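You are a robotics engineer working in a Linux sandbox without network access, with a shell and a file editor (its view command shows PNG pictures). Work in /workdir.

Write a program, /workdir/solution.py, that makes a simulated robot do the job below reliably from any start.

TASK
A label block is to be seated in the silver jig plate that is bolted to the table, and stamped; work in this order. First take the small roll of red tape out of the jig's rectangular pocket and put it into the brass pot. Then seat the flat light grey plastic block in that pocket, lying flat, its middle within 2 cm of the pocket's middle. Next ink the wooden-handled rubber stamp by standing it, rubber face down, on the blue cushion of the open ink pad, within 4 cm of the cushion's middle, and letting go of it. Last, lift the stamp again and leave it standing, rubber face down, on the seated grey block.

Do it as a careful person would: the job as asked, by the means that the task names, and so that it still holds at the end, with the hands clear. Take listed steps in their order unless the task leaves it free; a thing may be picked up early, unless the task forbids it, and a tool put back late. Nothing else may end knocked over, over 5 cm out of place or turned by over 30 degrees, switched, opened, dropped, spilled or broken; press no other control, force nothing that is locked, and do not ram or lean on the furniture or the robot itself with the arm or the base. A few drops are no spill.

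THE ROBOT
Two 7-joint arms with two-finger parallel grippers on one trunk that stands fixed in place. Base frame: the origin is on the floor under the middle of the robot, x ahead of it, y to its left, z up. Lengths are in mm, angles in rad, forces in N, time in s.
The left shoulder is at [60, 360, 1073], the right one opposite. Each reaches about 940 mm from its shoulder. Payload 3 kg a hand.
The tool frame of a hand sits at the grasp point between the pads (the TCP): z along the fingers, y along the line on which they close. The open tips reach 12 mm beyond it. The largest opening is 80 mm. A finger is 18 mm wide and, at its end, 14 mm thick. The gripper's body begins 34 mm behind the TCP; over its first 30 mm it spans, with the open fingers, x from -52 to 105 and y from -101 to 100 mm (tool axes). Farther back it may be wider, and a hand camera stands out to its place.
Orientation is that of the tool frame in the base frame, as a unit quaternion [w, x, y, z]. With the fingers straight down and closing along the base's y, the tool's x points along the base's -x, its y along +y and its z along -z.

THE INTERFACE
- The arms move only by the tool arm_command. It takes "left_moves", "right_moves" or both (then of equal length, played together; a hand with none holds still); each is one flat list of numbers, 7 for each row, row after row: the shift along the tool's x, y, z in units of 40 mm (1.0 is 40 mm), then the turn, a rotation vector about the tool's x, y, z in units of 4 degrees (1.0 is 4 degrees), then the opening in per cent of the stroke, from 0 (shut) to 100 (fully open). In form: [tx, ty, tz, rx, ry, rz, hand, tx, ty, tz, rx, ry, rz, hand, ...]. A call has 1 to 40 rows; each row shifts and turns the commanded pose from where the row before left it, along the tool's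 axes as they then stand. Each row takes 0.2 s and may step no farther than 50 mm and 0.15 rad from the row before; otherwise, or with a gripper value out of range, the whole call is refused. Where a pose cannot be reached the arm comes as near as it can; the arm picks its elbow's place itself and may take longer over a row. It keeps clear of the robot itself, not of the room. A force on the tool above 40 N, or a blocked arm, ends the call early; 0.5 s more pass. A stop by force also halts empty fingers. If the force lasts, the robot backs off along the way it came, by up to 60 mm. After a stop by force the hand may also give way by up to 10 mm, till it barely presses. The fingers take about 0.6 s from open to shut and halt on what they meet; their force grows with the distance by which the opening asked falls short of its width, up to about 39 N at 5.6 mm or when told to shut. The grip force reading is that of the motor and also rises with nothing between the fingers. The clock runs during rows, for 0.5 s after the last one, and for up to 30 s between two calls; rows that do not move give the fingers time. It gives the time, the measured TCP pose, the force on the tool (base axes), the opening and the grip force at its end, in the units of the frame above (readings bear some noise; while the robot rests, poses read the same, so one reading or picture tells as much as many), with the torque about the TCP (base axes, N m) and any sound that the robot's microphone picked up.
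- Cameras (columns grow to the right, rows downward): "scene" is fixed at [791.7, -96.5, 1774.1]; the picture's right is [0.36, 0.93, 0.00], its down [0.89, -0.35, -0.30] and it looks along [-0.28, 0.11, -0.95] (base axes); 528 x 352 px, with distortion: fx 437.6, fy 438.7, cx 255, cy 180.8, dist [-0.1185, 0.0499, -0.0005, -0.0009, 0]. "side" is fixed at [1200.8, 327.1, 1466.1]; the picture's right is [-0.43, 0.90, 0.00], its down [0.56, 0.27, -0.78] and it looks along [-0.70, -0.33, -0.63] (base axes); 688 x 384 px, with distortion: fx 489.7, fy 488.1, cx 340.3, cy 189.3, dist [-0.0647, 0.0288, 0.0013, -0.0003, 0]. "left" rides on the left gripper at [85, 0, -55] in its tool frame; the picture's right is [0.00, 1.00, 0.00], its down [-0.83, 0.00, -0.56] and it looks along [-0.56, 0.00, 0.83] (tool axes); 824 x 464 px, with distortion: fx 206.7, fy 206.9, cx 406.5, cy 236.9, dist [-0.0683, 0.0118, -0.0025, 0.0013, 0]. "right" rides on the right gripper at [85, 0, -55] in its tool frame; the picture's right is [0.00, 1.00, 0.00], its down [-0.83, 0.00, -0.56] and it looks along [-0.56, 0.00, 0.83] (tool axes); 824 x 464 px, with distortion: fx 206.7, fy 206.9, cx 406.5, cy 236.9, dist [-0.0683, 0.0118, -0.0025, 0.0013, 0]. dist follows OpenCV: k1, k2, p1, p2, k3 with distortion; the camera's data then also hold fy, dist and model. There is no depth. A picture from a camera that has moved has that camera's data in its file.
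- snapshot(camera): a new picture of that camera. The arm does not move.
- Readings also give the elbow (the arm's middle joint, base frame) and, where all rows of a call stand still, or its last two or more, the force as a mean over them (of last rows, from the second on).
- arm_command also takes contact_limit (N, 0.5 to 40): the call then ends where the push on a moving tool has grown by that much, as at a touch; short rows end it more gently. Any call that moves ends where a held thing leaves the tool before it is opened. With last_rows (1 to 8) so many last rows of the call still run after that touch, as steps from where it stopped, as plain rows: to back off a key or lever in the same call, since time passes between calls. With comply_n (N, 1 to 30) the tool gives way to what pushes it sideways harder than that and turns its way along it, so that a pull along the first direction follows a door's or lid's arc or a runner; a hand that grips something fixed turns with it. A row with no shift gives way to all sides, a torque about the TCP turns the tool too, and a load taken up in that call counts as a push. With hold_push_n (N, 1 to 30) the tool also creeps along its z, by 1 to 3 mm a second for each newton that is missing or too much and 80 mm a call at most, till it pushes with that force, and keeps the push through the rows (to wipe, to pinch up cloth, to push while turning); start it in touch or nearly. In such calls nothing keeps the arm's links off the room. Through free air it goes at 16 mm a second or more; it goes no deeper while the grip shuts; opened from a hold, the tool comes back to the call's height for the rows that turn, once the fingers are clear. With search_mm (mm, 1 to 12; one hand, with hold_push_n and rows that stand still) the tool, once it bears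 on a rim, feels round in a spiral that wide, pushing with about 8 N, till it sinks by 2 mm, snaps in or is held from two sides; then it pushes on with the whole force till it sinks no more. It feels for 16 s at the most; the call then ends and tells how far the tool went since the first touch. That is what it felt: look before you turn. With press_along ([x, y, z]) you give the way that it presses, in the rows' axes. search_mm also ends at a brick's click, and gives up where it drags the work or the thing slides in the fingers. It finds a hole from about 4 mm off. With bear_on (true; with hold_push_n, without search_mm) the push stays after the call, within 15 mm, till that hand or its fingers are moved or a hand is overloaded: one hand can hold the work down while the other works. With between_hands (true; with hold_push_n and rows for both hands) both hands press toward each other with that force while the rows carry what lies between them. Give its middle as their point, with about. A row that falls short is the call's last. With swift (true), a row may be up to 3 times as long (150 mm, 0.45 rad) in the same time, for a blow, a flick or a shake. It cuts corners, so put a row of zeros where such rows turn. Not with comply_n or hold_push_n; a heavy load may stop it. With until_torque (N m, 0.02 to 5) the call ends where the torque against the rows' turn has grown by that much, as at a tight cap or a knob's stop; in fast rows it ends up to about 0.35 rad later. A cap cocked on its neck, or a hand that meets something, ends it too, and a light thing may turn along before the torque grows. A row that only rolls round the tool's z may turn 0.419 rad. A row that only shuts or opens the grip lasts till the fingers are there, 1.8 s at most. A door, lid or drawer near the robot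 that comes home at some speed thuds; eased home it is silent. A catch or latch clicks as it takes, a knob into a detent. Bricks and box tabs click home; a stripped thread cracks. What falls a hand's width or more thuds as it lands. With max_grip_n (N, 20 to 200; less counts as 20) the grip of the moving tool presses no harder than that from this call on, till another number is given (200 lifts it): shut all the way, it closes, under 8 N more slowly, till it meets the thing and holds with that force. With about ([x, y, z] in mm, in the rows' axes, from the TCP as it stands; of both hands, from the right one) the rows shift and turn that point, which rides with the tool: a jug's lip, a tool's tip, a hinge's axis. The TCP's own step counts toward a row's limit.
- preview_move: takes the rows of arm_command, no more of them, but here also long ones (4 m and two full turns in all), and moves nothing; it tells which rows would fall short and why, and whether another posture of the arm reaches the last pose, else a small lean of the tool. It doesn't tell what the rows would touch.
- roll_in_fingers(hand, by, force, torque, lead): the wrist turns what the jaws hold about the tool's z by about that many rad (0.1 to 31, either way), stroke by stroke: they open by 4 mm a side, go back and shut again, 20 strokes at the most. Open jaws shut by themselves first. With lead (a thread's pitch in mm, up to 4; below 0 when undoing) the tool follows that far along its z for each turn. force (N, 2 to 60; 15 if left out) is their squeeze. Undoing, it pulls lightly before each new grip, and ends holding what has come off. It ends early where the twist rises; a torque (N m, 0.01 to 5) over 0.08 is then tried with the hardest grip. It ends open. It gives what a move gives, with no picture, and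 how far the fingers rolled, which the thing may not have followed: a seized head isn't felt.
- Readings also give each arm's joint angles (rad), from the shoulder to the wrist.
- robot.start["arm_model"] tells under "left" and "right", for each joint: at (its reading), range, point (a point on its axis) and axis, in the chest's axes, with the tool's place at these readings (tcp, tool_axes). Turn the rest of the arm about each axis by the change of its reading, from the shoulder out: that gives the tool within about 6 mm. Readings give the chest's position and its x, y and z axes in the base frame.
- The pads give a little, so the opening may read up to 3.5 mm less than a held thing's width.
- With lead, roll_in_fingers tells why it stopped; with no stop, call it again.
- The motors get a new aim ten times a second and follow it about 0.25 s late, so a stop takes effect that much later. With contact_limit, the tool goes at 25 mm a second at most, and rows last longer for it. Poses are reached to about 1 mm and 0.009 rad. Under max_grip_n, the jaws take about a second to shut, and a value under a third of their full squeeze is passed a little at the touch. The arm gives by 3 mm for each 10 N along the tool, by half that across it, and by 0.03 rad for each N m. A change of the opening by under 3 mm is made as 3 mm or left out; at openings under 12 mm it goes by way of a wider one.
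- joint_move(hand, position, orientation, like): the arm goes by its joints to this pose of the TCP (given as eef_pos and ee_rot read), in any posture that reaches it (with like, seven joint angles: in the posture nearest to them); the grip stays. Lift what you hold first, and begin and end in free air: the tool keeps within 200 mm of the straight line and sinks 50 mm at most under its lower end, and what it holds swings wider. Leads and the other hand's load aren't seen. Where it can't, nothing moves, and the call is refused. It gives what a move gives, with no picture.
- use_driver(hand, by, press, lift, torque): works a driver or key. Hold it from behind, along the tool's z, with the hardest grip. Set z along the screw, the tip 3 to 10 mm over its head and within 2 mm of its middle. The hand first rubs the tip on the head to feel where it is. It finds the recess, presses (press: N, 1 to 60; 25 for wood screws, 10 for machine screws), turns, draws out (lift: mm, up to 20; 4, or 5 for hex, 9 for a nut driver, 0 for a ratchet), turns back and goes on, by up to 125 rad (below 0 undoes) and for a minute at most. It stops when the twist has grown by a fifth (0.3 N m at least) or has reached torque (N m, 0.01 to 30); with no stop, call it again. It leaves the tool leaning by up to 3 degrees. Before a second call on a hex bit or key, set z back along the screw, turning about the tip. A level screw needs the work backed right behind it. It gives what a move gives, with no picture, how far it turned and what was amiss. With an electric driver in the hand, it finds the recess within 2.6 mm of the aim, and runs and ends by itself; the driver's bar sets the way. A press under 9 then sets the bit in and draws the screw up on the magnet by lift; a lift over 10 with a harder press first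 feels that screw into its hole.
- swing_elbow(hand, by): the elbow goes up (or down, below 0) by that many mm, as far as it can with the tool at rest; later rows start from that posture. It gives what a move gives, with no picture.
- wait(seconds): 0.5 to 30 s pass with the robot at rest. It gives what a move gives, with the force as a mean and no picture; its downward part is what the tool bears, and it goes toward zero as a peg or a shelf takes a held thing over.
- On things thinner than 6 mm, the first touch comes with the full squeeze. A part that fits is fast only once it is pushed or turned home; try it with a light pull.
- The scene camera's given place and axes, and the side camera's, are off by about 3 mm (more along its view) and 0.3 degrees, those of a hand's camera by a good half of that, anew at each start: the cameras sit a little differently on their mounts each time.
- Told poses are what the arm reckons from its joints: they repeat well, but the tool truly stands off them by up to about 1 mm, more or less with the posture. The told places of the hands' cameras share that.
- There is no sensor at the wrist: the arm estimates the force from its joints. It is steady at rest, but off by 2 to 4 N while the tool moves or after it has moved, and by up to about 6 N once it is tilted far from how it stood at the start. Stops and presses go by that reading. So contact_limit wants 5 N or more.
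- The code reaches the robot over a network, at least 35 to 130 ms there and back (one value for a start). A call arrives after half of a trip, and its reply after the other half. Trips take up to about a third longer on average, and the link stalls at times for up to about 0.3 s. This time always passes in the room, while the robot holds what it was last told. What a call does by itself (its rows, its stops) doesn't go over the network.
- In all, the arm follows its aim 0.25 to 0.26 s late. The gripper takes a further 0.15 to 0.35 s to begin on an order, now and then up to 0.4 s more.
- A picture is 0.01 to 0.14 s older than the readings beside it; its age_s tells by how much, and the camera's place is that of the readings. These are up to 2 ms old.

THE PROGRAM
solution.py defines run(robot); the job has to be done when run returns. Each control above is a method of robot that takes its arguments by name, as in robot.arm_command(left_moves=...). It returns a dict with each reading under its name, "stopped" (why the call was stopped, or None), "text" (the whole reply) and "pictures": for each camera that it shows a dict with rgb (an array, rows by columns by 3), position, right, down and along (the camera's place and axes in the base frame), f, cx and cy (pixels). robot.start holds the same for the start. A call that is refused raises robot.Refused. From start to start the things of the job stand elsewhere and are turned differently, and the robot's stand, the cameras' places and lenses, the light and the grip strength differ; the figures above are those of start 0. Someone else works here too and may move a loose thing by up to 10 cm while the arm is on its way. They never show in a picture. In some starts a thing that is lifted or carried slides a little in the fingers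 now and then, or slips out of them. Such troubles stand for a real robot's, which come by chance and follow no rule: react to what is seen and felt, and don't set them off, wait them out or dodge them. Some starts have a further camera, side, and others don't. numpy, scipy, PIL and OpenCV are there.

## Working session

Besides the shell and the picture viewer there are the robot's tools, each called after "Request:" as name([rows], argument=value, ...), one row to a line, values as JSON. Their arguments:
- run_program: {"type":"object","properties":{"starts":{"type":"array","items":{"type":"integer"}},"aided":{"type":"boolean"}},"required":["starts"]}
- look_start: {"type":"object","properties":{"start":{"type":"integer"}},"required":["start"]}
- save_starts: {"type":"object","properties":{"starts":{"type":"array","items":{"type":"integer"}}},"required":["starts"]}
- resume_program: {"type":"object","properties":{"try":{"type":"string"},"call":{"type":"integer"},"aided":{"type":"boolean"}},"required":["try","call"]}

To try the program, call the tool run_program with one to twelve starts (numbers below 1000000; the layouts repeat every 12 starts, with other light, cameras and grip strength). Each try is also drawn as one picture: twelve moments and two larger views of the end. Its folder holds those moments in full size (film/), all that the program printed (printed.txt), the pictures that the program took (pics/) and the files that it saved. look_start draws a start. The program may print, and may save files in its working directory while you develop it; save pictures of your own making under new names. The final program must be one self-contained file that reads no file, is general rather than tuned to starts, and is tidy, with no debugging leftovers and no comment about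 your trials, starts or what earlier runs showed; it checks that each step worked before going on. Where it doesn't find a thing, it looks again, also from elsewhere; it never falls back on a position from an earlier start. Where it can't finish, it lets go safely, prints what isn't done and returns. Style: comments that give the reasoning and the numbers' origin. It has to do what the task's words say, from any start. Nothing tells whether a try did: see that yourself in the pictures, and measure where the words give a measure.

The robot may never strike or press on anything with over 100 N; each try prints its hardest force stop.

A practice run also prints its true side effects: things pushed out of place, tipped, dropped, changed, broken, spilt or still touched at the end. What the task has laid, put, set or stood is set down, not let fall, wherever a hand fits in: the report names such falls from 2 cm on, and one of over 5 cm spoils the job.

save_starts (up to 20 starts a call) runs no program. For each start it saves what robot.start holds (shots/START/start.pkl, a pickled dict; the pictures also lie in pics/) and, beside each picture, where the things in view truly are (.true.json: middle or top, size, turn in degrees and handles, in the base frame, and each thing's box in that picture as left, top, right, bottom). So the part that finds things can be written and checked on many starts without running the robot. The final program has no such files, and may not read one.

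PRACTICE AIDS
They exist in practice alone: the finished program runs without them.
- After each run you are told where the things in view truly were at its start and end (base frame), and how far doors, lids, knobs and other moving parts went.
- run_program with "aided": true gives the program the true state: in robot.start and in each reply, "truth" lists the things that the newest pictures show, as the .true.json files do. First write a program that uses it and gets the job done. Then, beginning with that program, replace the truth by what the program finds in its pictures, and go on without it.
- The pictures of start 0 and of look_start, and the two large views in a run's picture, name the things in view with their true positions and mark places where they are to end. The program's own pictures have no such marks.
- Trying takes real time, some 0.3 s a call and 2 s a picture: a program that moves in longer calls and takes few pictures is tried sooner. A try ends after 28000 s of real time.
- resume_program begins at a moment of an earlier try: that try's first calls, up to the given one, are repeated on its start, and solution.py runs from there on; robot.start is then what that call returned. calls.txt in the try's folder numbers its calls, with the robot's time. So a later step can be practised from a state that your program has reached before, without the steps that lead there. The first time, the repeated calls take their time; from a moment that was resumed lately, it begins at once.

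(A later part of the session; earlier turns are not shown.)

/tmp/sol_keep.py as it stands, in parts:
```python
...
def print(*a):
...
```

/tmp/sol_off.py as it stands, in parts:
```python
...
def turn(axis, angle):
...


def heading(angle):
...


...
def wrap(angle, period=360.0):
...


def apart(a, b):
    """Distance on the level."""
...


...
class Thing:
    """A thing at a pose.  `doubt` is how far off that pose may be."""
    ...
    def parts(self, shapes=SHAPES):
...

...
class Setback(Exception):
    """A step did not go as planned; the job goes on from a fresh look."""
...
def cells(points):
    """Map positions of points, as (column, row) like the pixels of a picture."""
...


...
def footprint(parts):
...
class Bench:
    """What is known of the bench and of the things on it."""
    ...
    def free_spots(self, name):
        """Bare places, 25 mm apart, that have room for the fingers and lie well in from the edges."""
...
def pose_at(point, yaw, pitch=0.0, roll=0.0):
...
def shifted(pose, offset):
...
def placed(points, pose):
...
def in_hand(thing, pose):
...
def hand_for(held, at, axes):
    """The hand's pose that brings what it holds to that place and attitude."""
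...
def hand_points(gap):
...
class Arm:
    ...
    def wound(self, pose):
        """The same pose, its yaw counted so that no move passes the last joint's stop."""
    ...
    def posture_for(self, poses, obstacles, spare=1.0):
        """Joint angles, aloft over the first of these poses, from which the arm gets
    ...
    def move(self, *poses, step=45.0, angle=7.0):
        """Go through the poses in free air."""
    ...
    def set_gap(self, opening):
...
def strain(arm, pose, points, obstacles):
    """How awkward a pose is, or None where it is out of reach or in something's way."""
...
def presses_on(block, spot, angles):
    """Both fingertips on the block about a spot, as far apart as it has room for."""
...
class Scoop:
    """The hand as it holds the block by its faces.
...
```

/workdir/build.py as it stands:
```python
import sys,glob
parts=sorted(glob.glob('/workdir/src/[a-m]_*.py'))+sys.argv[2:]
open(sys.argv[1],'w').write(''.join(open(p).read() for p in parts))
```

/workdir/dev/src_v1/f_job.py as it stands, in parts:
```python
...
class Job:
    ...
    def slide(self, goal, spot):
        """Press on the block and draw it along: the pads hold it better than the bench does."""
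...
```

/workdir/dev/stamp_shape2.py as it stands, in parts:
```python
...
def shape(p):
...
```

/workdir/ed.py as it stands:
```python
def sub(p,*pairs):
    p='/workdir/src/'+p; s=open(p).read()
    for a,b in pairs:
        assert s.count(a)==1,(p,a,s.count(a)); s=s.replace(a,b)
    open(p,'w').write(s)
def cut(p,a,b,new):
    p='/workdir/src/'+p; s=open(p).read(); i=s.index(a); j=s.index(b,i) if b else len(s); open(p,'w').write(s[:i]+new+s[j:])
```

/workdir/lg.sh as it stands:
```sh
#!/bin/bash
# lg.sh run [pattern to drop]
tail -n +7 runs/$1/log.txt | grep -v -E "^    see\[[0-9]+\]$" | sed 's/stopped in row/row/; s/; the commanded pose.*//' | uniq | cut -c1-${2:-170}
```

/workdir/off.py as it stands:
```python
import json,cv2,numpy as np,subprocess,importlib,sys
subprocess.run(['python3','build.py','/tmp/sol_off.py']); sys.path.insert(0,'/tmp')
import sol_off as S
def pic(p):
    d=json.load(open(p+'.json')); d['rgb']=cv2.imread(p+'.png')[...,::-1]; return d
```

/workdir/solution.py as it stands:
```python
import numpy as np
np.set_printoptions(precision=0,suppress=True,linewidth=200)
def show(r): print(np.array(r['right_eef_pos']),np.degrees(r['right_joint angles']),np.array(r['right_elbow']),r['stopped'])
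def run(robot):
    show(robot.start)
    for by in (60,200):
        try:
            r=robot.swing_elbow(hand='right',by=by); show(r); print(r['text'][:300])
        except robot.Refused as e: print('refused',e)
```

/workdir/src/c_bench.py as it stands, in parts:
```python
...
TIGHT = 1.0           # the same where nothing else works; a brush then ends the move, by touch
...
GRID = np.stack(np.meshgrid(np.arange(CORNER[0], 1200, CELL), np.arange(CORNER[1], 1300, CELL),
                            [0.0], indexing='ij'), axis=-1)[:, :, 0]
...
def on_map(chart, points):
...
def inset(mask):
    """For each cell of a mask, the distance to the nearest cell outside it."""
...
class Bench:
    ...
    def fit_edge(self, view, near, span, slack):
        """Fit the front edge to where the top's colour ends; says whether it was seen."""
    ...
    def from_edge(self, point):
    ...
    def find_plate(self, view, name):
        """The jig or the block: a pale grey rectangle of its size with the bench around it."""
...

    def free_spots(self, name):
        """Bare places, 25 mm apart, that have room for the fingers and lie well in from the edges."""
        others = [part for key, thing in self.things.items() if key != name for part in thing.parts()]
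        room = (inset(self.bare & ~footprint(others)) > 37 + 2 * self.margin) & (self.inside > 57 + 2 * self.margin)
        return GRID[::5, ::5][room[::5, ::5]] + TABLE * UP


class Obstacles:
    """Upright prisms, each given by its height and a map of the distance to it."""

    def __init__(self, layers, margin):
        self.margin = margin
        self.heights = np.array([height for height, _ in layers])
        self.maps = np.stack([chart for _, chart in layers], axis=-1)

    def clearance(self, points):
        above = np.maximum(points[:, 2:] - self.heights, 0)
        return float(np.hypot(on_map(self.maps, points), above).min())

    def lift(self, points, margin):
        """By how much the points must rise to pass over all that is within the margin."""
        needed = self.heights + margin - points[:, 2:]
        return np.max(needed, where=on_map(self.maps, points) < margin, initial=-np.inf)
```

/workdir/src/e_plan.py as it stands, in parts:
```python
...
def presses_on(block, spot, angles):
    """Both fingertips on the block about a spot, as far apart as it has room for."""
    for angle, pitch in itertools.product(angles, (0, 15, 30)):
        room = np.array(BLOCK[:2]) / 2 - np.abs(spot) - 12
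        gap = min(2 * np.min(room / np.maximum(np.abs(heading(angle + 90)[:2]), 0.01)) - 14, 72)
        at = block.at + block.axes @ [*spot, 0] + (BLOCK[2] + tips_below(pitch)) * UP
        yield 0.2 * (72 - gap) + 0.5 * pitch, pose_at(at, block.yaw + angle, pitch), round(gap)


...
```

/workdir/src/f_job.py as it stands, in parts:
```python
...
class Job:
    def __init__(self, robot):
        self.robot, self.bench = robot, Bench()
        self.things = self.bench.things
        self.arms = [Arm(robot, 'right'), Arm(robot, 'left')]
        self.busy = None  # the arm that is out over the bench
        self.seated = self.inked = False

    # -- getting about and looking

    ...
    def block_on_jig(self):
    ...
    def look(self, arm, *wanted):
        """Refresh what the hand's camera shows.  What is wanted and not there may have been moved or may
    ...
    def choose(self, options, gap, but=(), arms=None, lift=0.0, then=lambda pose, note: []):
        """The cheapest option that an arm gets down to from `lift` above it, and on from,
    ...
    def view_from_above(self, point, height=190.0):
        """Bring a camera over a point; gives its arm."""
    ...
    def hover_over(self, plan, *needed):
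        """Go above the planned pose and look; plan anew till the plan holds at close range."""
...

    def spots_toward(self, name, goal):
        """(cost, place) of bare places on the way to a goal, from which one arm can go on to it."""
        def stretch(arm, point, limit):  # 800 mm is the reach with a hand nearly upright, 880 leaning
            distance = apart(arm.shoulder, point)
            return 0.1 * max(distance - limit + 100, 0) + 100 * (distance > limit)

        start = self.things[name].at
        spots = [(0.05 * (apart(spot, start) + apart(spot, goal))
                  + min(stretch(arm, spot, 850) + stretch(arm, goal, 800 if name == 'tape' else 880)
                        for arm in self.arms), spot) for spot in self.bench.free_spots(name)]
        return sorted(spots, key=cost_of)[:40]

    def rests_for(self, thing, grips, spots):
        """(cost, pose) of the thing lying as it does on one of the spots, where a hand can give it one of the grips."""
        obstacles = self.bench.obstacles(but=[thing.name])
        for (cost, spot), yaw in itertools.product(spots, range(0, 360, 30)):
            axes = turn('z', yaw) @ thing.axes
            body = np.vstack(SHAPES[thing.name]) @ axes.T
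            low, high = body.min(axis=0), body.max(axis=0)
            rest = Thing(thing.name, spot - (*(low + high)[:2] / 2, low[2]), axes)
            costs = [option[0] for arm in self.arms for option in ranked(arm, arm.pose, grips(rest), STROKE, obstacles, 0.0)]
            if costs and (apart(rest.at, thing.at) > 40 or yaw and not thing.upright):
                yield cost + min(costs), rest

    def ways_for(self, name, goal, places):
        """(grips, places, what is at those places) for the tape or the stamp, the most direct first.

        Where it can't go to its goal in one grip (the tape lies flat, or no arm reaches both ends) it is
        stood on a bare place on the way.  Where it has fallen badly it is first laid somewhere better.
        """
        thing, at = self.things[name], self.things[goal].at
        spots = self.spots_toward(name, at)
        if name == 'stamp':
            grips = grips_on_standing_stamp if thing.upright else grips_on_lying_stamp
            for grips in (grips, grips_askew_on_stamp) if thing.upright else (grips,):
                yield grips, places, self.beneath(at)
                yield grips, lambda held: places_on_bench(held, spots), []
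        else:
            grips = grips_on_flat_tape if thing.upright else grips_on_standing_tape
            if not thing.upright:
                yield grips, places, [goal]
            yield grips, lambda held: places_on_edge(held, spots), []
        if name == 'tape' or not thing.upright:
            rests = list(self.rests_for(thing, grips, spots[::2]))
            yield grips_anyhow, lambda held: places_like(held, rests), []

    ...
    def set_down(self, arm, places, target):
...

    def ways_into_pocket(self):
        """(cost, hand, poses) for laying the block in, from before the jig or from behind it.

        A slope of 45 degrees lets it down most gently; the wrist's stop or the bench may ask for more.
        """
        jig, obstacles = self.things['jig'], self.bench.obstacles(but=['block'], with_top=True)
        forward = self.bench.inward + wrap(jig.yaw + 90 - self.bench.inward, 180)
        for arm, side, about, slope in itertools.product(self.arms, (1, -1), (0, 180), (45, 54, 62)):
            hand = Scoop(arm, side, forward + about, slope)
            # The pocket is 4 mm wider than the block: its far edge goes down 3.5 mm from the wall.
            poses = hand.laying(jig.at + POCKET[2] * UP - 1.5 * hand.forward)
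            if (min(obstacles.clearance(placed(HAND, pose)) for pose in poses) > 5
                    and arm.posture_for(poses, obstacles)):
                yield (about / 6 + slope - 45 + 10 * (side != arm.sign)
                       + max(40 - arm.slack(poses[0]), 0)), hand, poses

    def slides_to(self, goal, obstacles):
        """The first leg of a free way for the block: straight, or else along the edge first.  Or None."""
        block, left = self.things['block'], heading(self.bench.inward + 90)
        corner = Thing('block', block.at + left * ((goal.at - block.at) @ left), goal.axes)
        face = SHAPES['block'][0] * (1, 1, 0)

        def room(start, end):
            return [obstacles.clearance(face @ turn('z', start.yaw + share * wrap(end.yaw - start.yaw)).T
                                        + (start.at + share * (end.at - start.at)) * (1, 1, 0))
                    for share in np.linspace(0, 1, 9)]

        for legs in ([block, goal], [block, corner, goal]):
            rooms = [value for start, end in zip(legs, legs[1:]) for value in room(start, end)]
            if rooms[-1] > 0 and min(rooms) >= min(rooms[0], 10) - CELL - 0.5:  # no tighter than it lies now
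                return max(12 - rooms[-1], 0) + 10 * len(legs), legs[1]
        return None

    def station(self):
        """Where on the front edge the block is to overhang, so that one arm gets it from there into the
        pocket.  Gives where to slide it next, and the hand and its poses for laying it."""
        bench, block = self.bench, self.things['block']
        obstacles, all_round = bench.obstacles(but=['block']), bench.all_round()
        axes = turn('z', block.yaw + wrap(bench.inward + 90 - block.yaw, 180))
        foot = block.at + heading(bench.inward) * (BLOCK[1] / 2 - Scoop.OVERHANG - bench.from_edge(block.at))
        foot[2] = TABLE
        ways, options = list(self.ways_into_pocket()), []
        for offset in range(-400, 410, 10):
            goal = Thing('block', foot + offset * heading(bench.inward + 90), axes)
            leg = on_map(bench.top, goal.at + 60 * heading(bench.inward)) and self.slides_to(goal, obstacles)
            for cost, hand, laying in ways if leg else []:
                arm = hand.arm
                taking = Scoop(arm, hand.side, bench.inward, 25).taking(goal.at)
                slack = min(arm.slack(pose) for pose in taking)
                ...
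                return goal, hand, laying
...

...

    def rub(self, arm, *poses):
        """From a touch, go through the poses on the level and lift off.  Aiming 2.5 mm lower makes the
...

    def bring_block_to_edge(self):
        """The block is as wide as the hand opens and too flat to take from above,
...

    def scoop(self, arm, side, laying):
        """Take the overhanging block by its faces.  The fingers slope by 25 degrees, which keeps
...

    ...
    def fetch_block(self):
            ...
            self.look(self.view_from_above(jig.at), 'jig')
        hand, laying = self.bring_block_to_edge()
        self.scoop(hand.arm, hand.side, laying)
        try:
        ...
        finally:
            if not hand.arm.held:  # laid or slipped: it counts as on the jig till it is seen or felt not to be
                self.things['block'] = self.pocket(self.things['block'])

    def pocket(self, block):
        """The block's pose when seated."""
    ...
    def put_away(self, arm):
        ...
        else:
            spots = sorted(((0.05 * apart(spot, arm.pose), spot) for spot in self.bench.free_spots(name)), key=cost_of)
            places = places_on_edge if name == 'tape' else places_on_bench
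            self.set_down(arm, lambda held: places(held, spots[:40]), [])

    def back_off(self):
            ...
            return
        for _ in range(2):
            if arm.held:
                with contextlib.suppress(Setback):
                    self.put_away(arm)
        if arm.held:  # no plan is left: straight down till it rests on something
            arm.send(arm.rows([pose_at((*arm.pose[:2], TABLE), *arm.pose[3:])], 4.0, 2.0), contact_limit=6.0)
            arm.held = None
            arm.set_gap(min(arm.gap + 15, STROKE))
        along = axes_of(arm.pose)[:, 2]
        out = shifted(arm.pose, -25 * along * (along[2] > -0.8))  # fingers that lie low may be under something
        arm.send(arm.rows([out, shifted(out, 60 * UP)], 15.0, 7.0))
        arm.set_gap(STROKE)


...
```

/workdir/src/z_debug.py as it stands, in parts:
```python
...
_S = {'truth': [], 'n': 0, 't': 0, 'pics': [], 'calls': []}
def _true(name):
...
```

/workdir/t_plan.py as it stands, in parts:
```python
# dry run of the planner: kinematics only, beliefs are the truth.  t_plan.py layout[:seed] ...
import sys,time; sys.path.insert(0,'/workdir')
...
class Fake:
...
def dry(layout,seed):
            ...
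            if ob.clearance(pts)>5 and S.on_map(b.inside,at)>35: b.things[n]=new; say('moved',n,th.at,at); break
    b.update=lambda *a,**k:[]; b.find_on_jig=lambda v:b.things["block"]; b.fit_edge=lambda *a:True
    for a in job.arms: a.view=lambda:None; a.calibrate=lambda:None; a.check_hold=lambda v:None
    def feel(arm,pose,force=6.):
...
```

```bash
cd /workdir; for r in 021_start4 021_start11 020_start9 025_start31 022_start17 022_start16; do echo == $r; ./lg.sh $r 100 | tail -n +2 | sed -n '/| jig e/,/> scoop/p' | grep -v "hop\|jig e\|touch" | head -9; done; cat dev/x_watch.py | head -30
```

```text
== 021_start4
    see[76] | block e[-1.2 -0.4] -0.1d ±6
  > press [76] t=136 [612.6  32.7 780. ] 89.9
      true block [664. -27. 786.] yaw -90 tilt 0  [79]
    see[79] | block e[-1.   0.5] -0.1d ±6
    see[82] | block e[-0.6  0.1] -0.1d ±6
    rub dz 0.0 by [-51.1  59.5  -0. ]
      true block [615.  29. 786.] yaw -90 tilt 0  [91]
    see[91] | block e[-1.7  0.2] 0.0d ±6
  > scoop [91] t=158 right -1
== 021_start11
    see[58] | block e[-0.6 -0.5] -0.1d ±6
  > press [58] t=104 [613.4 -63.4 780. ] 89.8
      true block [665. -19. 786.] yaw -90 tilt 0  [61]
    see[61] | block e[-2.6 -4.6] 0.7d ±5
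    see[64] | block e[-1. -0.] 0.4d ±5
    rub dz 0.4 by [-51.3 -44.7  -0.5]
      true block [613. -63. 786.] yaw -90 tilt 0  [73]
    see[73] | block e[-0.6 -0.9] 0.2d ±6
  > scoop [73] t=125 right -1
== 020_start9
    see[52] | block e[ 1.4 -3.1] 0.0d ±6 | pot e[9.  0.1] ±7
  > press [52] t=99 [563.8 113.9 780. ] 89.9
    see[55] MISSING ['block']
    see[56] | block e[ -5.3 -57.2] -3.6d ±12
    see[59] | block e[-3.5  0.6] 0.4d ±6
    see[62] | block e[-3.9 -0. ] 0.2d ±5
    rubbed dz -0.3
      true block [576. 144. 786.] yaw -90 tilt 0  [71]
    see[71] | block e[-3.5  3. ] 0.1d ±6
== 025_start31
    see[55] | block e[-0.6 -0.3] 0.1d ±6
  > press [55] t=105 [613.5 -44.3 780. ] 90.0
    see[58] | block e[-0.9 -0.2] 0.0d ±5
    rub dz 0.4 by [-24.9  68.9   0. ]
      true block [634. -24. 786.] yaw -92 tilt 0  [67]
    see[67] | block e[-0.9 -0. ] 0.4d ±6
  > press [67] t=125 [613.3 -24.1 780. ] 90.1
    see[70] | block e[-0.9  0.2] 0.2d ±5
    rub dz 0.1 by [-19.9  -0.2   1.9]
== 022_start17
    see[63] | block e[-0.4 -0.1] 0.0d ±6
  > press [63] t=104 [ 434.9 -292.3  780. ] 44.9
    see[68] | block e[0.3 2.1] -0.1d ±6
    rub dz 0.2 by [ 81.4 113.3  -0. ]
      true block [ 497. -268.  786.] yaw -138 tilt 0  [77]
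      true pad [ 575. -176.  794.] yaw -142 tilt 0  [77]
    see[77] | pad e[ 0.6 -1.3] -0.1d ±8 | block e[1.  0.9] 0.0d ±6
    see[80] | block e[0.7 1. ] 0.3d ±6
  > press [80] t=137 [ 471.4 -254.7  780. ] 44.9
== 022_start16
    see[60] | block e[-0.5 -1.9] 0.0d ±6
  > press [60] t=110 [613.8  31.3 780. ] 89.9
    see[63] | block e[-0.5 -1.9] -0.1d ±6
    rub dz 0.5 by [-53.6  -0.7  -0.2]
      true block [611.  88. 786.] yaw -93 tilt 0  [72]
    see[72] | block e[-0.8 -2. ] 0.3d ±6
    see[75] | block e[-0.8 -1.9] 0.5d ±6
  > press [75] t=133 [613.4  86.1 780. ] 90.0
    see[78] | block e[-0.6 -2.2] 0.6d ±6
# a side picture after every move, to see which one disturbs the stamp; ends after the lay
_send = Arm.send
def _s(self, rows, **o):
    r = _send(self, rows, **o); n = _S['n']
    if 24 < n and len(rows) > 1:
        self.robot.snapshot(camera='side' if 'side' in self.robot.start['pictures'] else 'scene')
    return r
Arm.send = _s
def _stop(self): raise SystemError
Job.settle_block = _stop
```

```bash
cd /workdir; cp -r src dev/src_v2; python3 - <<'E'
from ed import sub,cut
cut('f_job.py','    def ways_into_pocket(self):','    def slides_to(','''    def ways_to_lay(self, rest, forwards):
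        """(cost, hand, poses, rest) for laying the block to rest there, the fingers pointing one of these ways.

        A slope of 45 degrees lets it down most gently; the wrist's stop or the bench may ask for more.
        """
        obstacles = self.bench.obstacles(but=['block'], with_top=True)
        for arm, side, forward, slope in itertools.product(self.arms, (1, -1), forwards, (45, 54, 62)):
            hand = Scoop(arm, side, forward, slope)
            # The pocket is 4 mm wider than the block: its far edge goes down 3.5 mm from the wall.
            poses = hand.laying(rest.at - 1.5 * hand.forward)
            if (arm.slack(poses[0]) > 0 and min(obstacles.clearance(placed(HAND, pose)) for pose in poses) > 5
                    and arm.posture_for(poses, obstacles)):
                yield (abs(forward - forwards[0]) / 6 + slope - 45 + 10 * (side != arm.sign)
                       + max(40 - arm.slack(poses[0]), 0)), hand, poses, rest

    def ways_for_block(self, edge):
        """Lists of ways to lay the block, the best first.  It goes into the pocket, from before the jig or from
        behind it; failing that, to a bare place by the edge, 30 mm in, from which it can be taken anew."""
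        block, inward = self.things['block'], self.bench.inward
        forward = inward + wrap(self.things['jig'].yaw + 90 - inward, 180)
        ways = list(self.ways_to_lay(self.pocket(block), (forward, forward + 180)))
        yield ways
        obstacles = self.bench.obstacles(but=['block'])
        for goal in edge[::4]:
            rest = Thing('block', goal.at + (Scoop.OVERHANG + 30) * heading(inward), goal.axes, 15.0)
            if (obstacles.clearance(np.vstack(goal.parts() + rest.parts())) > 20
                    and next(self.ways_to_take([(0.0, goal, goal)], ways), None)):
                yield list(self.ways_to_lay(rest, [inward]))

''')
cut('f_job.py','    def station(self):','    def rub(self','''    def ways_to_take(self, stations, ways):
        """Of the stations (cost, the block overhanging, its next pose on the way there) and the ways to lay
        it, the pairs that one arm can join, the best first: (next pose, hand, poses to lay it, rest)."""
        bench, options = self.bench, []
        obstacles, all_round = bench.obstacles(but=['block']), bench.all_round()
        for (price, goal, leg), (cost, hand, laying, rest) in itertools.product(stations, ways):
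            taking = Scoop(hand.arm, hand.side, bench.inward, 25).taking(goal.at)
            slack = min(hand.arm.slack(pose) for pose in taking)
            if slack > 15 and obstacles.clearance(placed(hand_points(40), taking[4])) > obstacles.margin:
                failures = sum(apart(taking[0], pose) < 40 for pose in hand.arm.shunned)
                options.append((price + cost + 0.2 * max(80 - slack, 0) + 60 * failures, taking, leg, hand, laying, rest))
        return ((leg, hand, laying, rest) for _, taking, leg, hand, laying, rest in sorted(options, key=cost_of)[:60]
                if hand.arm.posture_for(taking + laying, all_round))

    def station(self):
        """Choose where on the front edge the block is to overhang; gives the best of `ways_to_take`."""
        bench, block = self.bench, self.things['block']
        obstacles, inward = bench.obstacles(but=['block']), heading(bench.inward)
        axes = turn('z', block.yaw + wrap(bench.inward + 90 - block.yaw, 180))
        foot = block.at + inward * (BLOCK[1] / 2 - Scoop.OVERHANG - bench.from_edge(block.at))
        edge = [Thing('block', (*(foot + offset * axes[:, 0])[:2], TABLE), axes) for offset in range(-600, 610, 10)]
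        edge = [goal for goal in edge if on_map(bench.inside, goal.at + 60 * inward) > 65]
        legs = [(goal, self.slides_to(goal, obstacles)) for goal in edge]
        stations = [(leg[0] + 0.1 * apart(goal.at, foot), goal, leg[1]) for goal, leg in legs if leg]
        for ways in self.ways_for_block(edge):
            for way in self.ways_to_take(stations, ways):
                return way
        raise Setback('the block has no free way to the edge')

    def plan_press(self, goal, spot, angles=range(0, 360, 30)):
        """Both fingertips on the block about a spot, so that they can go on with it to a goal."""
        block, obstacles = self.things['block'], self.bench.obstacles(but=['block', 'jig'])
        options = []
        for cost, pose, gap in presses_on(block, spot, angles):
            change = hand_for(in_hand(block, pose), goal.at, goal.axes) - pose
            change[3] = wrap(change[3])
            if min(obstacles.clearance(placed(hand_points(gap), pose + share * change))
                   for share in np.linspace(0, 1, 6)) > obstacles.margin:
                options.append((cost, pose, (gap, change)))
        return self.choose(options, 40, ['block', 'jig'], lift=HOVER, then=lambda pose, note: [pose + note[1]])

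    def press(self, *aim):
        """Bring the fingertips down on the block; gives the arm, and its pose for the block at the goal."""
        needed = [] if self.block_on_jig() else ['block']
        arm, pose, (gap, change) = self.hover_over(lambda: self.plan_press(*aim), *needed)
        arm.set_gap(gap)
        arm.move(shifted(pose, 25 * UP))
        if not arm.feel(pose_at((*pose[:2], min(pose[2], pose[2] + change[2]) - 5), *pose[3:])):
            del self.things['block']
            raise Setback('the fingers did not meet the block')
        return arm, pose + change

''')
cut('f_job.py','    def bring_block_to_edge(self):','    def scoop(self','''    def slide(self, goal):
        """Draw the block toward a goal, pressing on the half that stays on the bench."""
        block, spot = self.things['block'], (0.0, 8 * np.sign(goal.axes[:, 1] @ heading(self.bench.inward)))
        try:
            self.plan_press(goal, spot)
        except Setback:  # no one hand gets all the way
            goal = Thing('block', (block.at + goal.at) / 2, turn('z', wrap(block.yaw - goal.yaw) / 2) @ goal.axes)
        for _ in range(2):
            arm, end = self.press(goal, spot)
            # Till the fingers were on it someone may have moved it, and from there it could go over the edge.
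            # If it can't be made out under the hand, it has to be in the same place at a second touch.
            block, seen = self.things['block'], self.bench.find_plate(arm.view(), 'block')
            if apart(block.at, seen.at) < 6 if seen else self.touched and apart(block.at, self.touched.at) < 6:
                self.rub(arm, end)
                self.things['block'] = Thing('block', goal.at, goal.axes, doubt=15.0)
                return
            self.touched = block
            arm.move(shifted(arm.pose, 30 * UP), step=15.0)

    def bring_block_to_edge(self):
        """The block is as wide as the hand opens and too flat to take from above,
        so it is drawn over the bench's edge to be taken by its faces."""
        bench = self.bench
        for _ in range(8):
            block = self.things['block']
            above = block.at + max(30 - bench.from_edge(block.at), 0) * heading(bench.inward)
            view = self.look(self.view_from_above(above), 'block')
            block = self.things['block']
            if apart(block.at, above) > 40:  # it has been moved, and is seen aslant
                continue
            if not bench.fit_edge(view, block.at, 200.0, 25.0) and bench.from_edge(block.at) < 60:
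                raise Setback('the edge of the bench is not in sight')
            goal, *way = self.station()
            if (abs(bench.from_edge(block.at) + Scoop.OVERHANG - BLOCK[1] / 2) < 3
                    and apart(goal.at, block.at) < 12 and abs(wrap(goal.yaw - block.yaw)) < 3):
                return way
            self.slide(goal)
        raise Setback('the block does not follow the fingers')

''')
# simpler slide: one touch a call
sub('f_job.py',('''        for _ in range(2):
            arm, end = self.press(goal, spot)
            # Till the fingers were on it someone may have moved it, and from there it could go over the edge.
            # If it can't be made out under the hand, it has to be in the same place at a second touch.
            block, seen = self.things['block'], self.bench.find_plate(arm.view(), 'block')
            if apart(block.at, seen.at) < 6 if seen else self.touched and apart(block.at, self.touched.at) < 6:
                self.rub(arm, end)
                self.things['block'] = Thing('block', goal.at, goal.axes, doubt=15.0)
                return
            self.touched = block
            arm.move(shifted(arm.pose, 30 * UP), step=15.0)
''','''        arm, end = self.press(goal, spot)
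        # Till the fingers were on it someone may have moved it, and from there it could go over the edge.
        # So it has to be seen in its place under the hand, or to have been there at the touch before too.
        block, seen = self.things['block'], self.bench.find_plate(arm.view(), 'block')
        if any(other and apart(other.at, block.at) < 6 for other in (seen, self.touched)):
            self.rub(arm, end)
            self.things['block'], self.touched = Thing('block', goal.at, goal.axes, doubt=15.0), None
        else:
            arm.move(shifted(arm.pose, 30 * UP), step=15.0)
            self.touched = block
'''),
('''        self.seated = self.inked = False
''','''        self.seated = self.inked = False
        self.touched = None  # the block as it was thought to lie at a touch that didn't move it
'''),
('''        hand, laying = self.bring_block_to_edge()
''','''        hand, laying, rest = self.bring_block_to_edge()
'''),
('''            if not hand.arm.held:  # laid or slipped: it counts as on the jig till it is seen or felt not to be
                self.things['block'] = self.pocket(self.things['block'])
''','''            if not hand.arm.held:  # laid or slipped: it counts as there till it is seen or felt not to be
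                self.things['block'] = rest
'''))
sub('c_bench.py',('''        return GRID[::5, ::5][room[::5, ::5]] + TABLE * UP
''','''        spots = list(GRID[::5, ::5][room[::5, ::5]] + TABLE * UP)
        if name == 'tape' and self.margin == TIGHT:  # on a crowded bench the block's top will do
            spots.append(self.things['block'].at + BLOCK[2] * UP)
        return spots
'''))
s=open('t_plan.py').read()
s=s.replace('b.fit_edge=lambda *a:True','b.fit_edge=lambda *a:True; b.find_plate=lambda v,n:b.things[n]')
open('t_plan.py','w').write(s)
E
export OMP_NUM_THREADS=1; (python3 t_plan.py 5:0 5:300 5:303 5:306 5:310 5:4 > /tmp/a.txt 2>&1 & sleep 2; python3 t_plan.py 4:307 2:307 4:6 0 2 7 > /tmp/b.txt 2>&1; wait); cat /tmp/a.txt /tmp/b.txt | sed "s/mixed {.*'stamp'//" | cut -c1-220
```

```text
5:0 All done. tR tR sR sR  press 2 hops 3 rows 570 link 31 cpu 10 trouble 0 
5:300 Not done: seating the block in the jig;  tR tR  press 0 hops 1 rows 613 link 33 cpu 8 trouble 10 : array([ 556., -508.])} A setback: no pose of a hand is free and in reach.
5:303 All done. tR tR sR sR  press 3 hops 8 rows 668 link 22 cpu 16 trouble 0 : array([ 575., -519.])}
5:306 Not done: seating the block in the jig;  tR tR  press 0 hops 0 rows 597 link 41 cpu 8 trouble 10 : array([ 623., -549.])} A setback: no pose of a hand is free and in reach.
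5:310 All done. tR tR sR sR  press 4 hops 11 rows 1013 link 7 cpu 17 trouble 2 : array([ 594., -568.])} A setback: things do not stay where they are. A setback: no pose of a hand is free and in reach.
5:4 All done. tR tR sR sR  press 3 hops 7 rows 662 link 27 cpu 12 trouble 0 moved pad [ 560. -189.  780.] [ 550. -239.  780.]
4:307 Not done: putting the tape into the pot; tR  press 0 hops 1 rows 135 link 15 cpu 9 trouble 10 : array([737.,  39.])} A setback: no hand can take the tape on.
2:307 All done. tR tL sR sR  press 2 hops 3 rows 525 link 46 cpu 17 trouble 2 : array([687., -61.])} A setback: no hand can take the tape on.
4:6 Not done: putting the tape into the pot; tR  press 0 hops 1 rows 135 link 15 cpu 9 trouble 10 moved block [668.  33. 780.] [758.  25. 780.] A setback: no hand can take the tape on.
0:0 All done. tR tR sL sL  press 2 hops 3 rows 478 link 36 cpu 10 trouble 0 
2:0 All done. tR tR sL sL  press 2 hops 4 rows 482 link 66 cpu 10 trouble 0 
7:0 All done. tR tL sR sR  press 2 hops 3 rows 537 link 38 cpu 7 trouble 0 
```

```bash
cd /workdir; export OMP_NUM_THREADS=1; cat > /tmp/h4.py <<'E'
import sys,itertools; sys.path.insert(0,'/workdir')
import t_plan as P; from t_plan import S,np,cv2
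def draw(job,extra=()):
    b=job.bench; im=np.zeros((*S.GRID.shape[:2],3),np.uint8); im[b.top]=(60,60,60); im[b.bare]=(50,50,110)
    for h,m in b.fixtures: im[m==0]=(int(min(255,(h-700)*.8)),)*3 if h>780 else (30,60,30)
    for n,t in b.things.items(): im[S.footprint(t.parts())]={'tape':(0,0,255),'pot':(0,200,200),'stamp':(0,120,220),'pad':(255,80,0),'block':(220,220,220),'jig':(150,170,150)}[n]
    for p in extra: c=np.round(S.cells(p)).astype(int); im[c[1],c[0]]=(0,255,0)
    return cv2.resize(im[100:330,110:400][::-1,::-1],None,fx=2,fy=2,interpolation=0)
ims=[]
def hook(job,f):
    g=job.step; st={'n':0}
    def h():
        try: g()
        except S.Setback:
            st['n']+=1
            if st['n']==3: ims.append(draw(job,job.bench.free_spots('tape'))); print('\n'.join(P.LOG[:8])); raise SystemExit
            raise
    job.step=h
P.HOOK=hook
for a in sys.argv[1:]:
    try: P.dry(*map(int,a.split(':')))
    except SystemExit: pass
cv2.imwrite('/tmp/a.png',np.vstack([np.hstack(ims[:2]),np.hstack(ims[2:])]))
E
python3 /tmp/h4.py 4:307 4:6 5:300 5:306 | cut -c1-200
```

```text
mixed {'pad': array([709., 292.]), 'jig': array([ 710., -200.]), 'block': array([639., -14.]), 'pot': array([778., 160.]), 'tape': array([ 708., -219.]), 'stamp': array([737.,  39.])}
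 pick tape right [ 711. -218.  811.  195.   30.    0.]
  down [] [ 939. -219.  874.  150.  -60.   -0.]
A setback: no hand can take the tape on.
A setback: no hand can take the tape on.
moved block [668.  33. 780.] [758.  25. 780.]
 pick tape right [ 705. -225.  811.  195.   30.    0.]
  down [] [ 939. -219.  874.  150.  -60.   -0.]
A setback: no hand can take the tape on.
A setback: no hand can take the tape on.
mixed {'pad': array([ 582., -245.]), 'jig': array([ 255., -608.]), 'block': array([ 365., -455.]), 'pot': array([ 507., -387.]), 'tape': array([ 256., -601.]), 'stamp': array([ 556., -508.])}
 pick tape right [ 255. -604.  811.   60.   30.    0.]
  down [] [ 450. -612.  873.  -90.  -60.    0.]
 pick tape right [ 450. -600.  836.    0.    0.    0.]
  down ['pot'] [ 507. -385.  932.  -15.   -0.   -0.]
A setback: no pose of a hand is free and in reach.
A setback: no pose of a hand is free and in reach.
mixed {'pad': array([ 755., -194.]), 'jig': array([ 255., -608.]), 'block': array([ 329., -473.]), 'pot': array([ 512., -374.]), 'tape': array([ 250., -614.]), 'stamp': array([ 623., -549.])}
 pick tape right [ 249. -617.  811.   75.   30.    0.]
  down [] [ 431. -535.  873.  -60.  -60.    0.]
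 pick tape right [ 425. -525.  836.   30.    0.    0.]
  down ['pot'] [ 511. -373.  932.   30.    0.   -0.]
A setback: no pose of a hand is free and in reach.
A setback: no pose of a hand is free and in reach.
```

View /tmp/a.png

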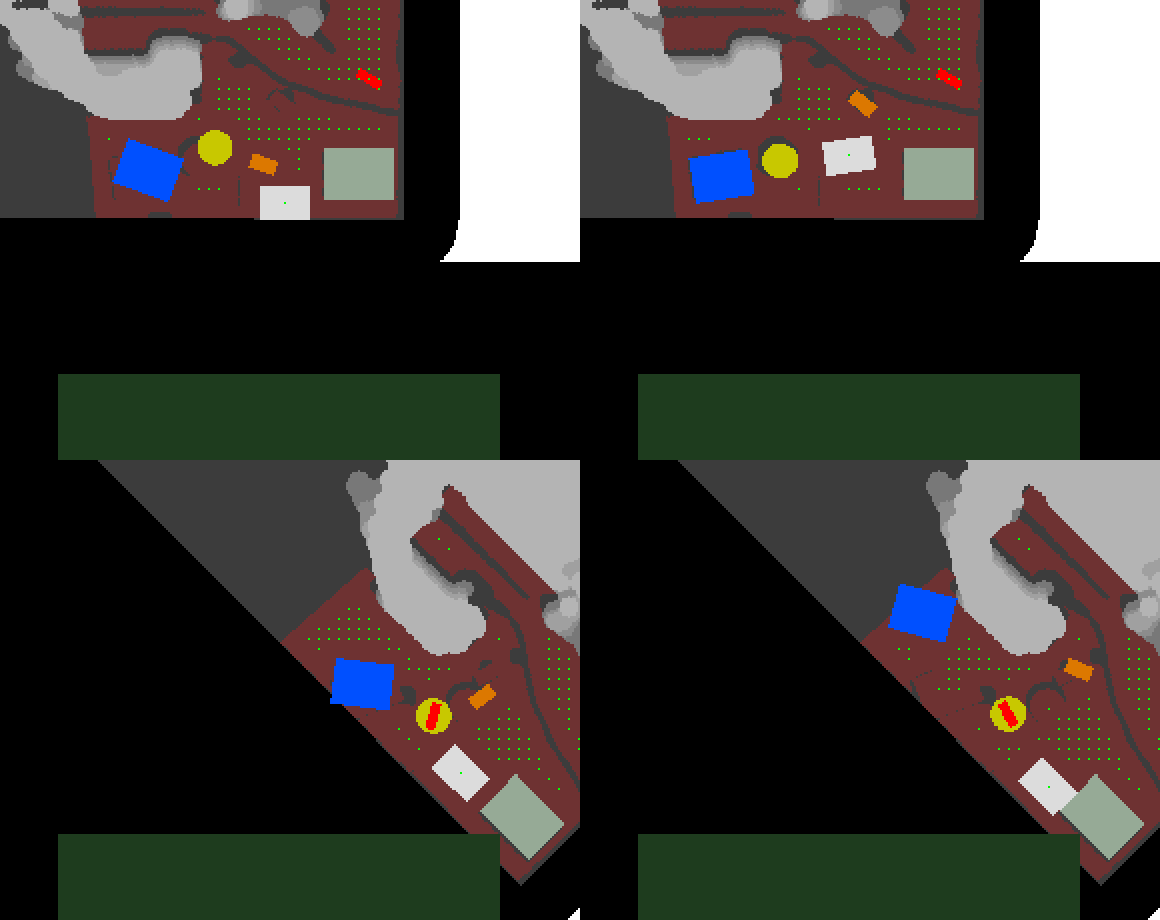

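```bash
cd /workdir; python3 - <<'E'
from ed import sub,cut
cut('c_bench.py','    def free_spots(self, name):','\n\nclass Obstacles:','''    def free_spots(self, name):
        """(cost, place) of bare places, 25 mm apart, to set a thing down on.  It needs 39 mm around it, and
        is better off with more, since the map errs.  On a crowded bench the block's top will do for the tape."""
        others = [part for key, thing in self.things.items() if key != name for part in thing.parts()]
        room = np.minimum(inset(self.bare & ~footprint(others)), self.inside - 20)[::5, ::5]
        spots = [(3 * max(55 - more, 0), place + TABLE * UP) for more, place in zip(room[room > 39], GRID[::5, ::5][room > 39])]
        return spots + [(40.0, self.things['block'].at + BLOCK[2] * UP)] * (name == 'tape')
''')
sub('f_job.py',('''        spots = [(0.05 * (apart(spot, start) + apart(spot, goal))
                  + min(stretch(arm, spot, 850) + stretch(arm, goal, 800 if name == 'tape' else 880)
                        for arm in self.arms), spot) for spot in self.bench.free_spots(name)]
''','''        spots = [(cost + 0.05 * (apart(spot, start) + apart(spot, goal))
                  + min(stretch(arm, spot, 850) + stretch(arm, goal, 800 if name == 'tape' else 880)
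                        for arm in self.arms), spot) for cost, spot in self.bench.free_spots(name)
                 if min(apart(arm.shoulder, spot) for arm in self.arms) < 850]
'''),
('''            spots = sorted(((0.05 * apart(spot, arm.pose), spot) for spot in self.bench.free_spots(name)), key=cost_of)
            places = places_on_edge if name == 'tape' else places_on_bench
            self.set_down(arm, lambda held: places(held, spots[:40]), [])
''','''            spots = self.spots_toward(name, arm.pose, arm.pose)
            places = places_on_edge if name == 'tape' else places_on_bench
            self.set_down(arm, lambda held: places(held, spots), [])
'''),
('''    def spots_toward(self, name, goal):''','''    def spots_toward(self, name, start, goal):'''),
('''        start = self.things[name].at
        spots = [(cost''','''        spots = [(cost'''),
('''self.spots_toward(name, at)''','''self.spots_toward(name, thing.at, at)'''),
('''(low + high)[:2] / 2, low[2]), axes)''','''(low + high)[:2] / 2, low[2]), axes)'''))
sub('e_plan.py',('''itertools.product(angles, (0, 15, 30)):''','''itertools.product(angles, (0, 15, -15, 30, -30)):'''),
('''0.2 * (72 - gap) + 0.5 * pitch,''','''0.2 * (72 - gap) + 0.5 * abs(pitch) + 3 * (pitch < 0),'''))
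E
export OMP_NUM_THREADS=1; (python3 t_plan.py 5:0 5:300 5:303 5:306 5:310 5:4 > /tmp/a.txt 2>&1 & sleep 2; python3 t_plan.py 4:307 2:307 4:6 0 2 7 > /tmp/b.txt 2>&1; wait); cat /tmp/a.txt /tmp/b.txt | sed "s/mixed {.*'stamp'//" | cut -c1-220
```

```text
5:0 All done. tR tR sR sR  press 2 hops 0 rows 442 link 37 cpu 10 trouble 0 
5:300 Not done: seating the block in the jig;  tR tR  press 0 hops 1 rows 613 link 33 cpu 8 trouble 10 : array([ 556., -508.])} A setback: no pose of a hand is free and in reach.
5:303 All done. tR tR sR sR  press 3 hops 4 rows 628 link 23 cpu 14 trouble 0 : array([ 575., -519.])}
5:306 Not done: seating the block in the jig;  tR tR  press 0 hops 0 rows 597 link 41 cpu 8 trouble 10 : array([ 623., -549.])} A setback: no pose of a hand is free and in reach.
5:310 All done. tR tR sR sR  press 4 hops 9 rows 966 link 7 cpu 18 trouble 2 : array([ 594., -568.])} A setback: things do not stay where they are. A setback: no pose of a hand is free and in reach.
5:4 All done. tR tR sR sR  press 3 hops 3 rows 627 link 24 cpu 15 trouble 0 moved pad [ 560. -189.  780.] [ 550. -239.  780.]
4:307 All done. tR tL sL sL  press 2 hops 2 rows 603 link 32 cpu 10 trouble 0 : array([737.,  39.])}
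2:307 All done. tR tR sR sR  press 2 hops 5 rows 429 link 24 cpu 10 trouble 0 : array([687., -61.])}
4:6 All done. tR tL sL sL  press 2 hops 3 rows 579 link 19 cpu 9 trouble 0 moved block [668.  33. 780.] [758.  25. 780.]
0:0 All done. tR tR sL sL  press 2 hops 3 rows 478 link 36 cpu 11 trouble 0 
2:0 All done. tR tR sL sL  press 2 hops 4 rows 482 link 66 cpu 11 trouble 0 
7:0 All done. tR tL sR sR  press 2 hops 3 rows 537 link 38 cpu 9 trouble 0 
```

```bash
cd /workdir; export OMP_NUM_THREADS=1; cat > /tmp/h5.py <<'E'
import sys,itertools,traceback; sys.path.insert(0,'/workdir')
import t_plan as P; from t_plan import S,np,cv2
def hook(job,f):
    g=job.slide
    def h(goal):
        b=job.bench; block=b.things['block']; print(block.at,goal.at)
        ob=b.obstacles(but=['block','jig']); ar=b.all_round()
        for share in(1,.5,.25):
            g2=S.Thing('block',block.at+share*(goal.at-block.at),goal.axes)
            for arm in job.arms:
                cnt=[0]*5
                for cost,pose,gap in S.presses_on(block,(0,8),range(0,360,30)):
                    ch=S.hand_for(S.in_hand(block,pose),g2.at,g2.axes)-pose; ch[3]=S.wrap(ch[3]); cnt[0]+=1
                    if min(ob.clearance(S.placed(S.hand_points(gap),pose+s*ch)) for s in np.linspace(0,1,6))<=ob.margin: continue
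                    cnt[1]+=1; pose=arm.wound(pose)
                    if min(arm.slack(pose),arm.slack(S.shifted(pose,60*S.UP)))<5: continue
                    cnt[2]+=1
                    if S.strain(arm,pose,S.hand_points(40),ob) is None: continue
                    cnt[3]+=1
                    if arm.posture_for([S.shifted(pose,60*S.UP),pose,pose+ch],ar): cnt[4]+=1
                    elif share==.25: print('   ',pose)
                print(share,arm.side,cnt)
        raise SystemExit
    job.slide=h
    g1=job.view_from_above
    def h1(*a):
        try: return g1(*a)
        except S.Setback: print('view fails',a); raise SystemExit
    job.view_from_above=h1
P.HOOK=hook
for a in sys.argv[1:]:
    try: P.dry(*map(int,a.split(':')))
    except SystemExit: pass
E
python3 /tmp/h5.py 5:300 5:306 | cut -c1-200
```

```text
[ 365. -455.  780.] [ 432. -295.  780.]
1 right [60, 6, 0, 0, 0]
1 left [60, 6, 0, 0, 0]
0.5 right [60, 12, 0, 0, 0]
0.5 left [60, 12, 0, 0, 0]
    [ 371. -461.  804.  -15.    0.    0.]
    [ 371. -461.  804.   15.    0.    0.]
    [ 371. -461.  804.   45.    0.    0.]
0.25 right [60, 20, 6, 6, 3]
0.25 left [60, 20, 0, 0, 0]
[ 329. -473.  780.] [ 476. -252.  780.]
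1 right [60, 5, 0, 0, 0]
1 left [60, 5, 0, 0, 0]
0.5 right [60, 17, 0, 0, 0]
0.5 left [60, 17, 0, 0, 0]
    [ 335. -479.  806.   45.  -15.    0.]
0.25 right [60, 35, 10, 10, 9]
0.25 left [60, 35, 0, 0, 0]
```

```bash
cd /workdir; python3 - <<'E'
from ed import sub,cut
sub('f_job.py',('''        try:
            self.plan_press(goal, spot)
        except Setback:  # no one hand gets all the way
            goal = Thing('block', (block.at + goal.at) / 2, turn('z', wrap(block.yaw - goal.yaw) / 2) @ goal.axes)
''','''        for _ in range(2):
            try:
                self.plan_press(goal, spot)
                break
            except Setback:  # no one hand gets all the way, so half of it will do
                goal = Thing('block', (block.at + goal.at) / 2, turn('z', wrap(block.yaw - goal.yaw) / 2) @ goal.axes)
'''))
E
export OMP_NUM_THREADS=1; (python3 t_plan.py 5:300 5:306 -v > /tmp/a.txt 2>&1 & sleep 2; python3 t_plan.py 5:310 -v > /tmp/b.txt 2>&1; wait); cat /tmp/a.txt /tmp/b.txt | sed "s/mixed {.*'stamp'//" | grep -v "pick\|down" | cut -c1-220
```

```text
5:300 All done. tR tR sR sR  press 3 hops 3 rows 579 link 20 cpu 10 trouble 0 : array([ 556., -508.])}
: array([ 556., -508.])}
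 press right [ 371. -460.  806.   15.  -15.   -0.] -> [ 388. -421.  806.   15.]
 press left [ 387. -421.  807.  -15.   30.    0.] -> [ 445. -294.  807.  -15.]
 scoop right -1 [ 439. -288.  780.]
 lay [ 255. -608.  853. -135.    0.   36.] [ 28.  12.   3. 156. -98.  63.  77.]
   end [-13.  11. -36. 136.   3.  71.  82.]
 press right [ 255. -608.  816.  -75.  -15.    0.] -> [ 255. -608.  816.  -75.]
All done.
5:306 All done. tR tR sR sR  press 3 hops 2 rows 620 link 41 cpu 9 trouble 0 : array([ 623., -549.])}
: array([ 623., -549.])}
 press right [ 335. -478.  806.  -15.  -15.   -0.] -> [ 371. -423.  806.  -15.]
 press left [ 371. -423.  807.  -45.   30.    0.] -> [ 485. -254.  807.  -45.]
 scoop right -1 [ 479. -248.  780.]
 lay [ 255. -608.  853. -135.    0.   36.] [ 29.  17.   5. 147. -94.  64.  72.]
   end [-14.  10. -35. 136.   3.  71.  82.]
 press right [ 255. -608.  816.  -75.  -15.    0.] -> [ 255. -608.  816.  -75.]
All done.
5:310 All done. tR tR sR sR  press 5 hops 11 rows 1043 link 7 cpu 19 trouble 2 : array([ 594., -568.])} A setback: things do not stay where they are. A setback: no pose of a hand is free and in reach.
: array([ 594., -568.])}
 press right [ 350. -456.  806.   15.  -15.   -0.] -> [ 354. -418.  806.   15.]
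A setback: things do not stay where they are.
 press left [ 354. -418.  807.  -15.   30.   -0.] -> [ 358. -380.  807.  -15.]
 press left [ 358. -380.  807.  -15.   30.   -0.] -> [ 395. -343.  807.  -15.]
A setback: no pose of a hand is free and in reach.
 press left [ 395. -343.  807.  -45.   30.   -0.] -> [ 501. -237.  807.  -45.]
 scoop right -1 [ 496. -231.  780.]
 lay [ 255. -608.  853. -135.    0.   36.] [ 31.  19.   3. 143. -93.  64.  70.]
   end [-12.  11. -37. 136.   3.  71.  82.]
 press right [ 255. -608.  816.  -75.  -15.    0.] -> [ 255. -608.  816.  -75.]
All done.
```

```bash
cd /workdir; cat >> src/z_debug.py <<'E'
_fp = Bench.find_plate
def _fpl(self, view, name):
    th = _fp(self, view, name)
    if __import__('sys')._getframe(1).f_code.co_name == 'slide':
        t = _true('block'); print(f"    under hand[{_S['n']}]", th and (th.at - self.things['block'].at)[:2], 'err', th and t and (th.at - t['centre'])[:2])
    return th
Bench.find_plate = _fpl
E
cat > dev/x_force.py <<'E'
# forces the rare ways
_askew = grips_askew_on_stamp
def grips_on_standing_stamp(stamp):
    got = [g for g in _askew(stamp) if abs(g[1][5]) > 20]
    return got
_free = Bench.free_spots
def _fs(self, name):
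    s = _free(self, name)
    return s[:-1] + [(-200.0, s[-1][1])] if name == 'tape' else s
Bench.free_spots = _fs
_po = presses_on
def presses_on(block, spot, angles):
    for cost, pose, gap in _po(block, spot, angles):
        yield cost - 35 * (pose[4] == -30), pose, gap
_wb = Job.ways_for_block
_st = {'laid': 0}
def _w(self, edge):
    ways = _wb(self, edge); first = next(ways)
    if not _st['laid']:
        for w in ways:
            if w and apart(w[0][3].at, _st.setdefault('from', self.things['block'].at)) > 130: yield w
    yield first
Job.ways_for_block = _w
_ly = Job.lay
def _l(self, *a): _ly(self, *a); _st['laid'] += 1
Job.lay = _l
E
python3 build.py solution.py src/z_debug.py dev/x_force.py
```

```text
(no output)
```

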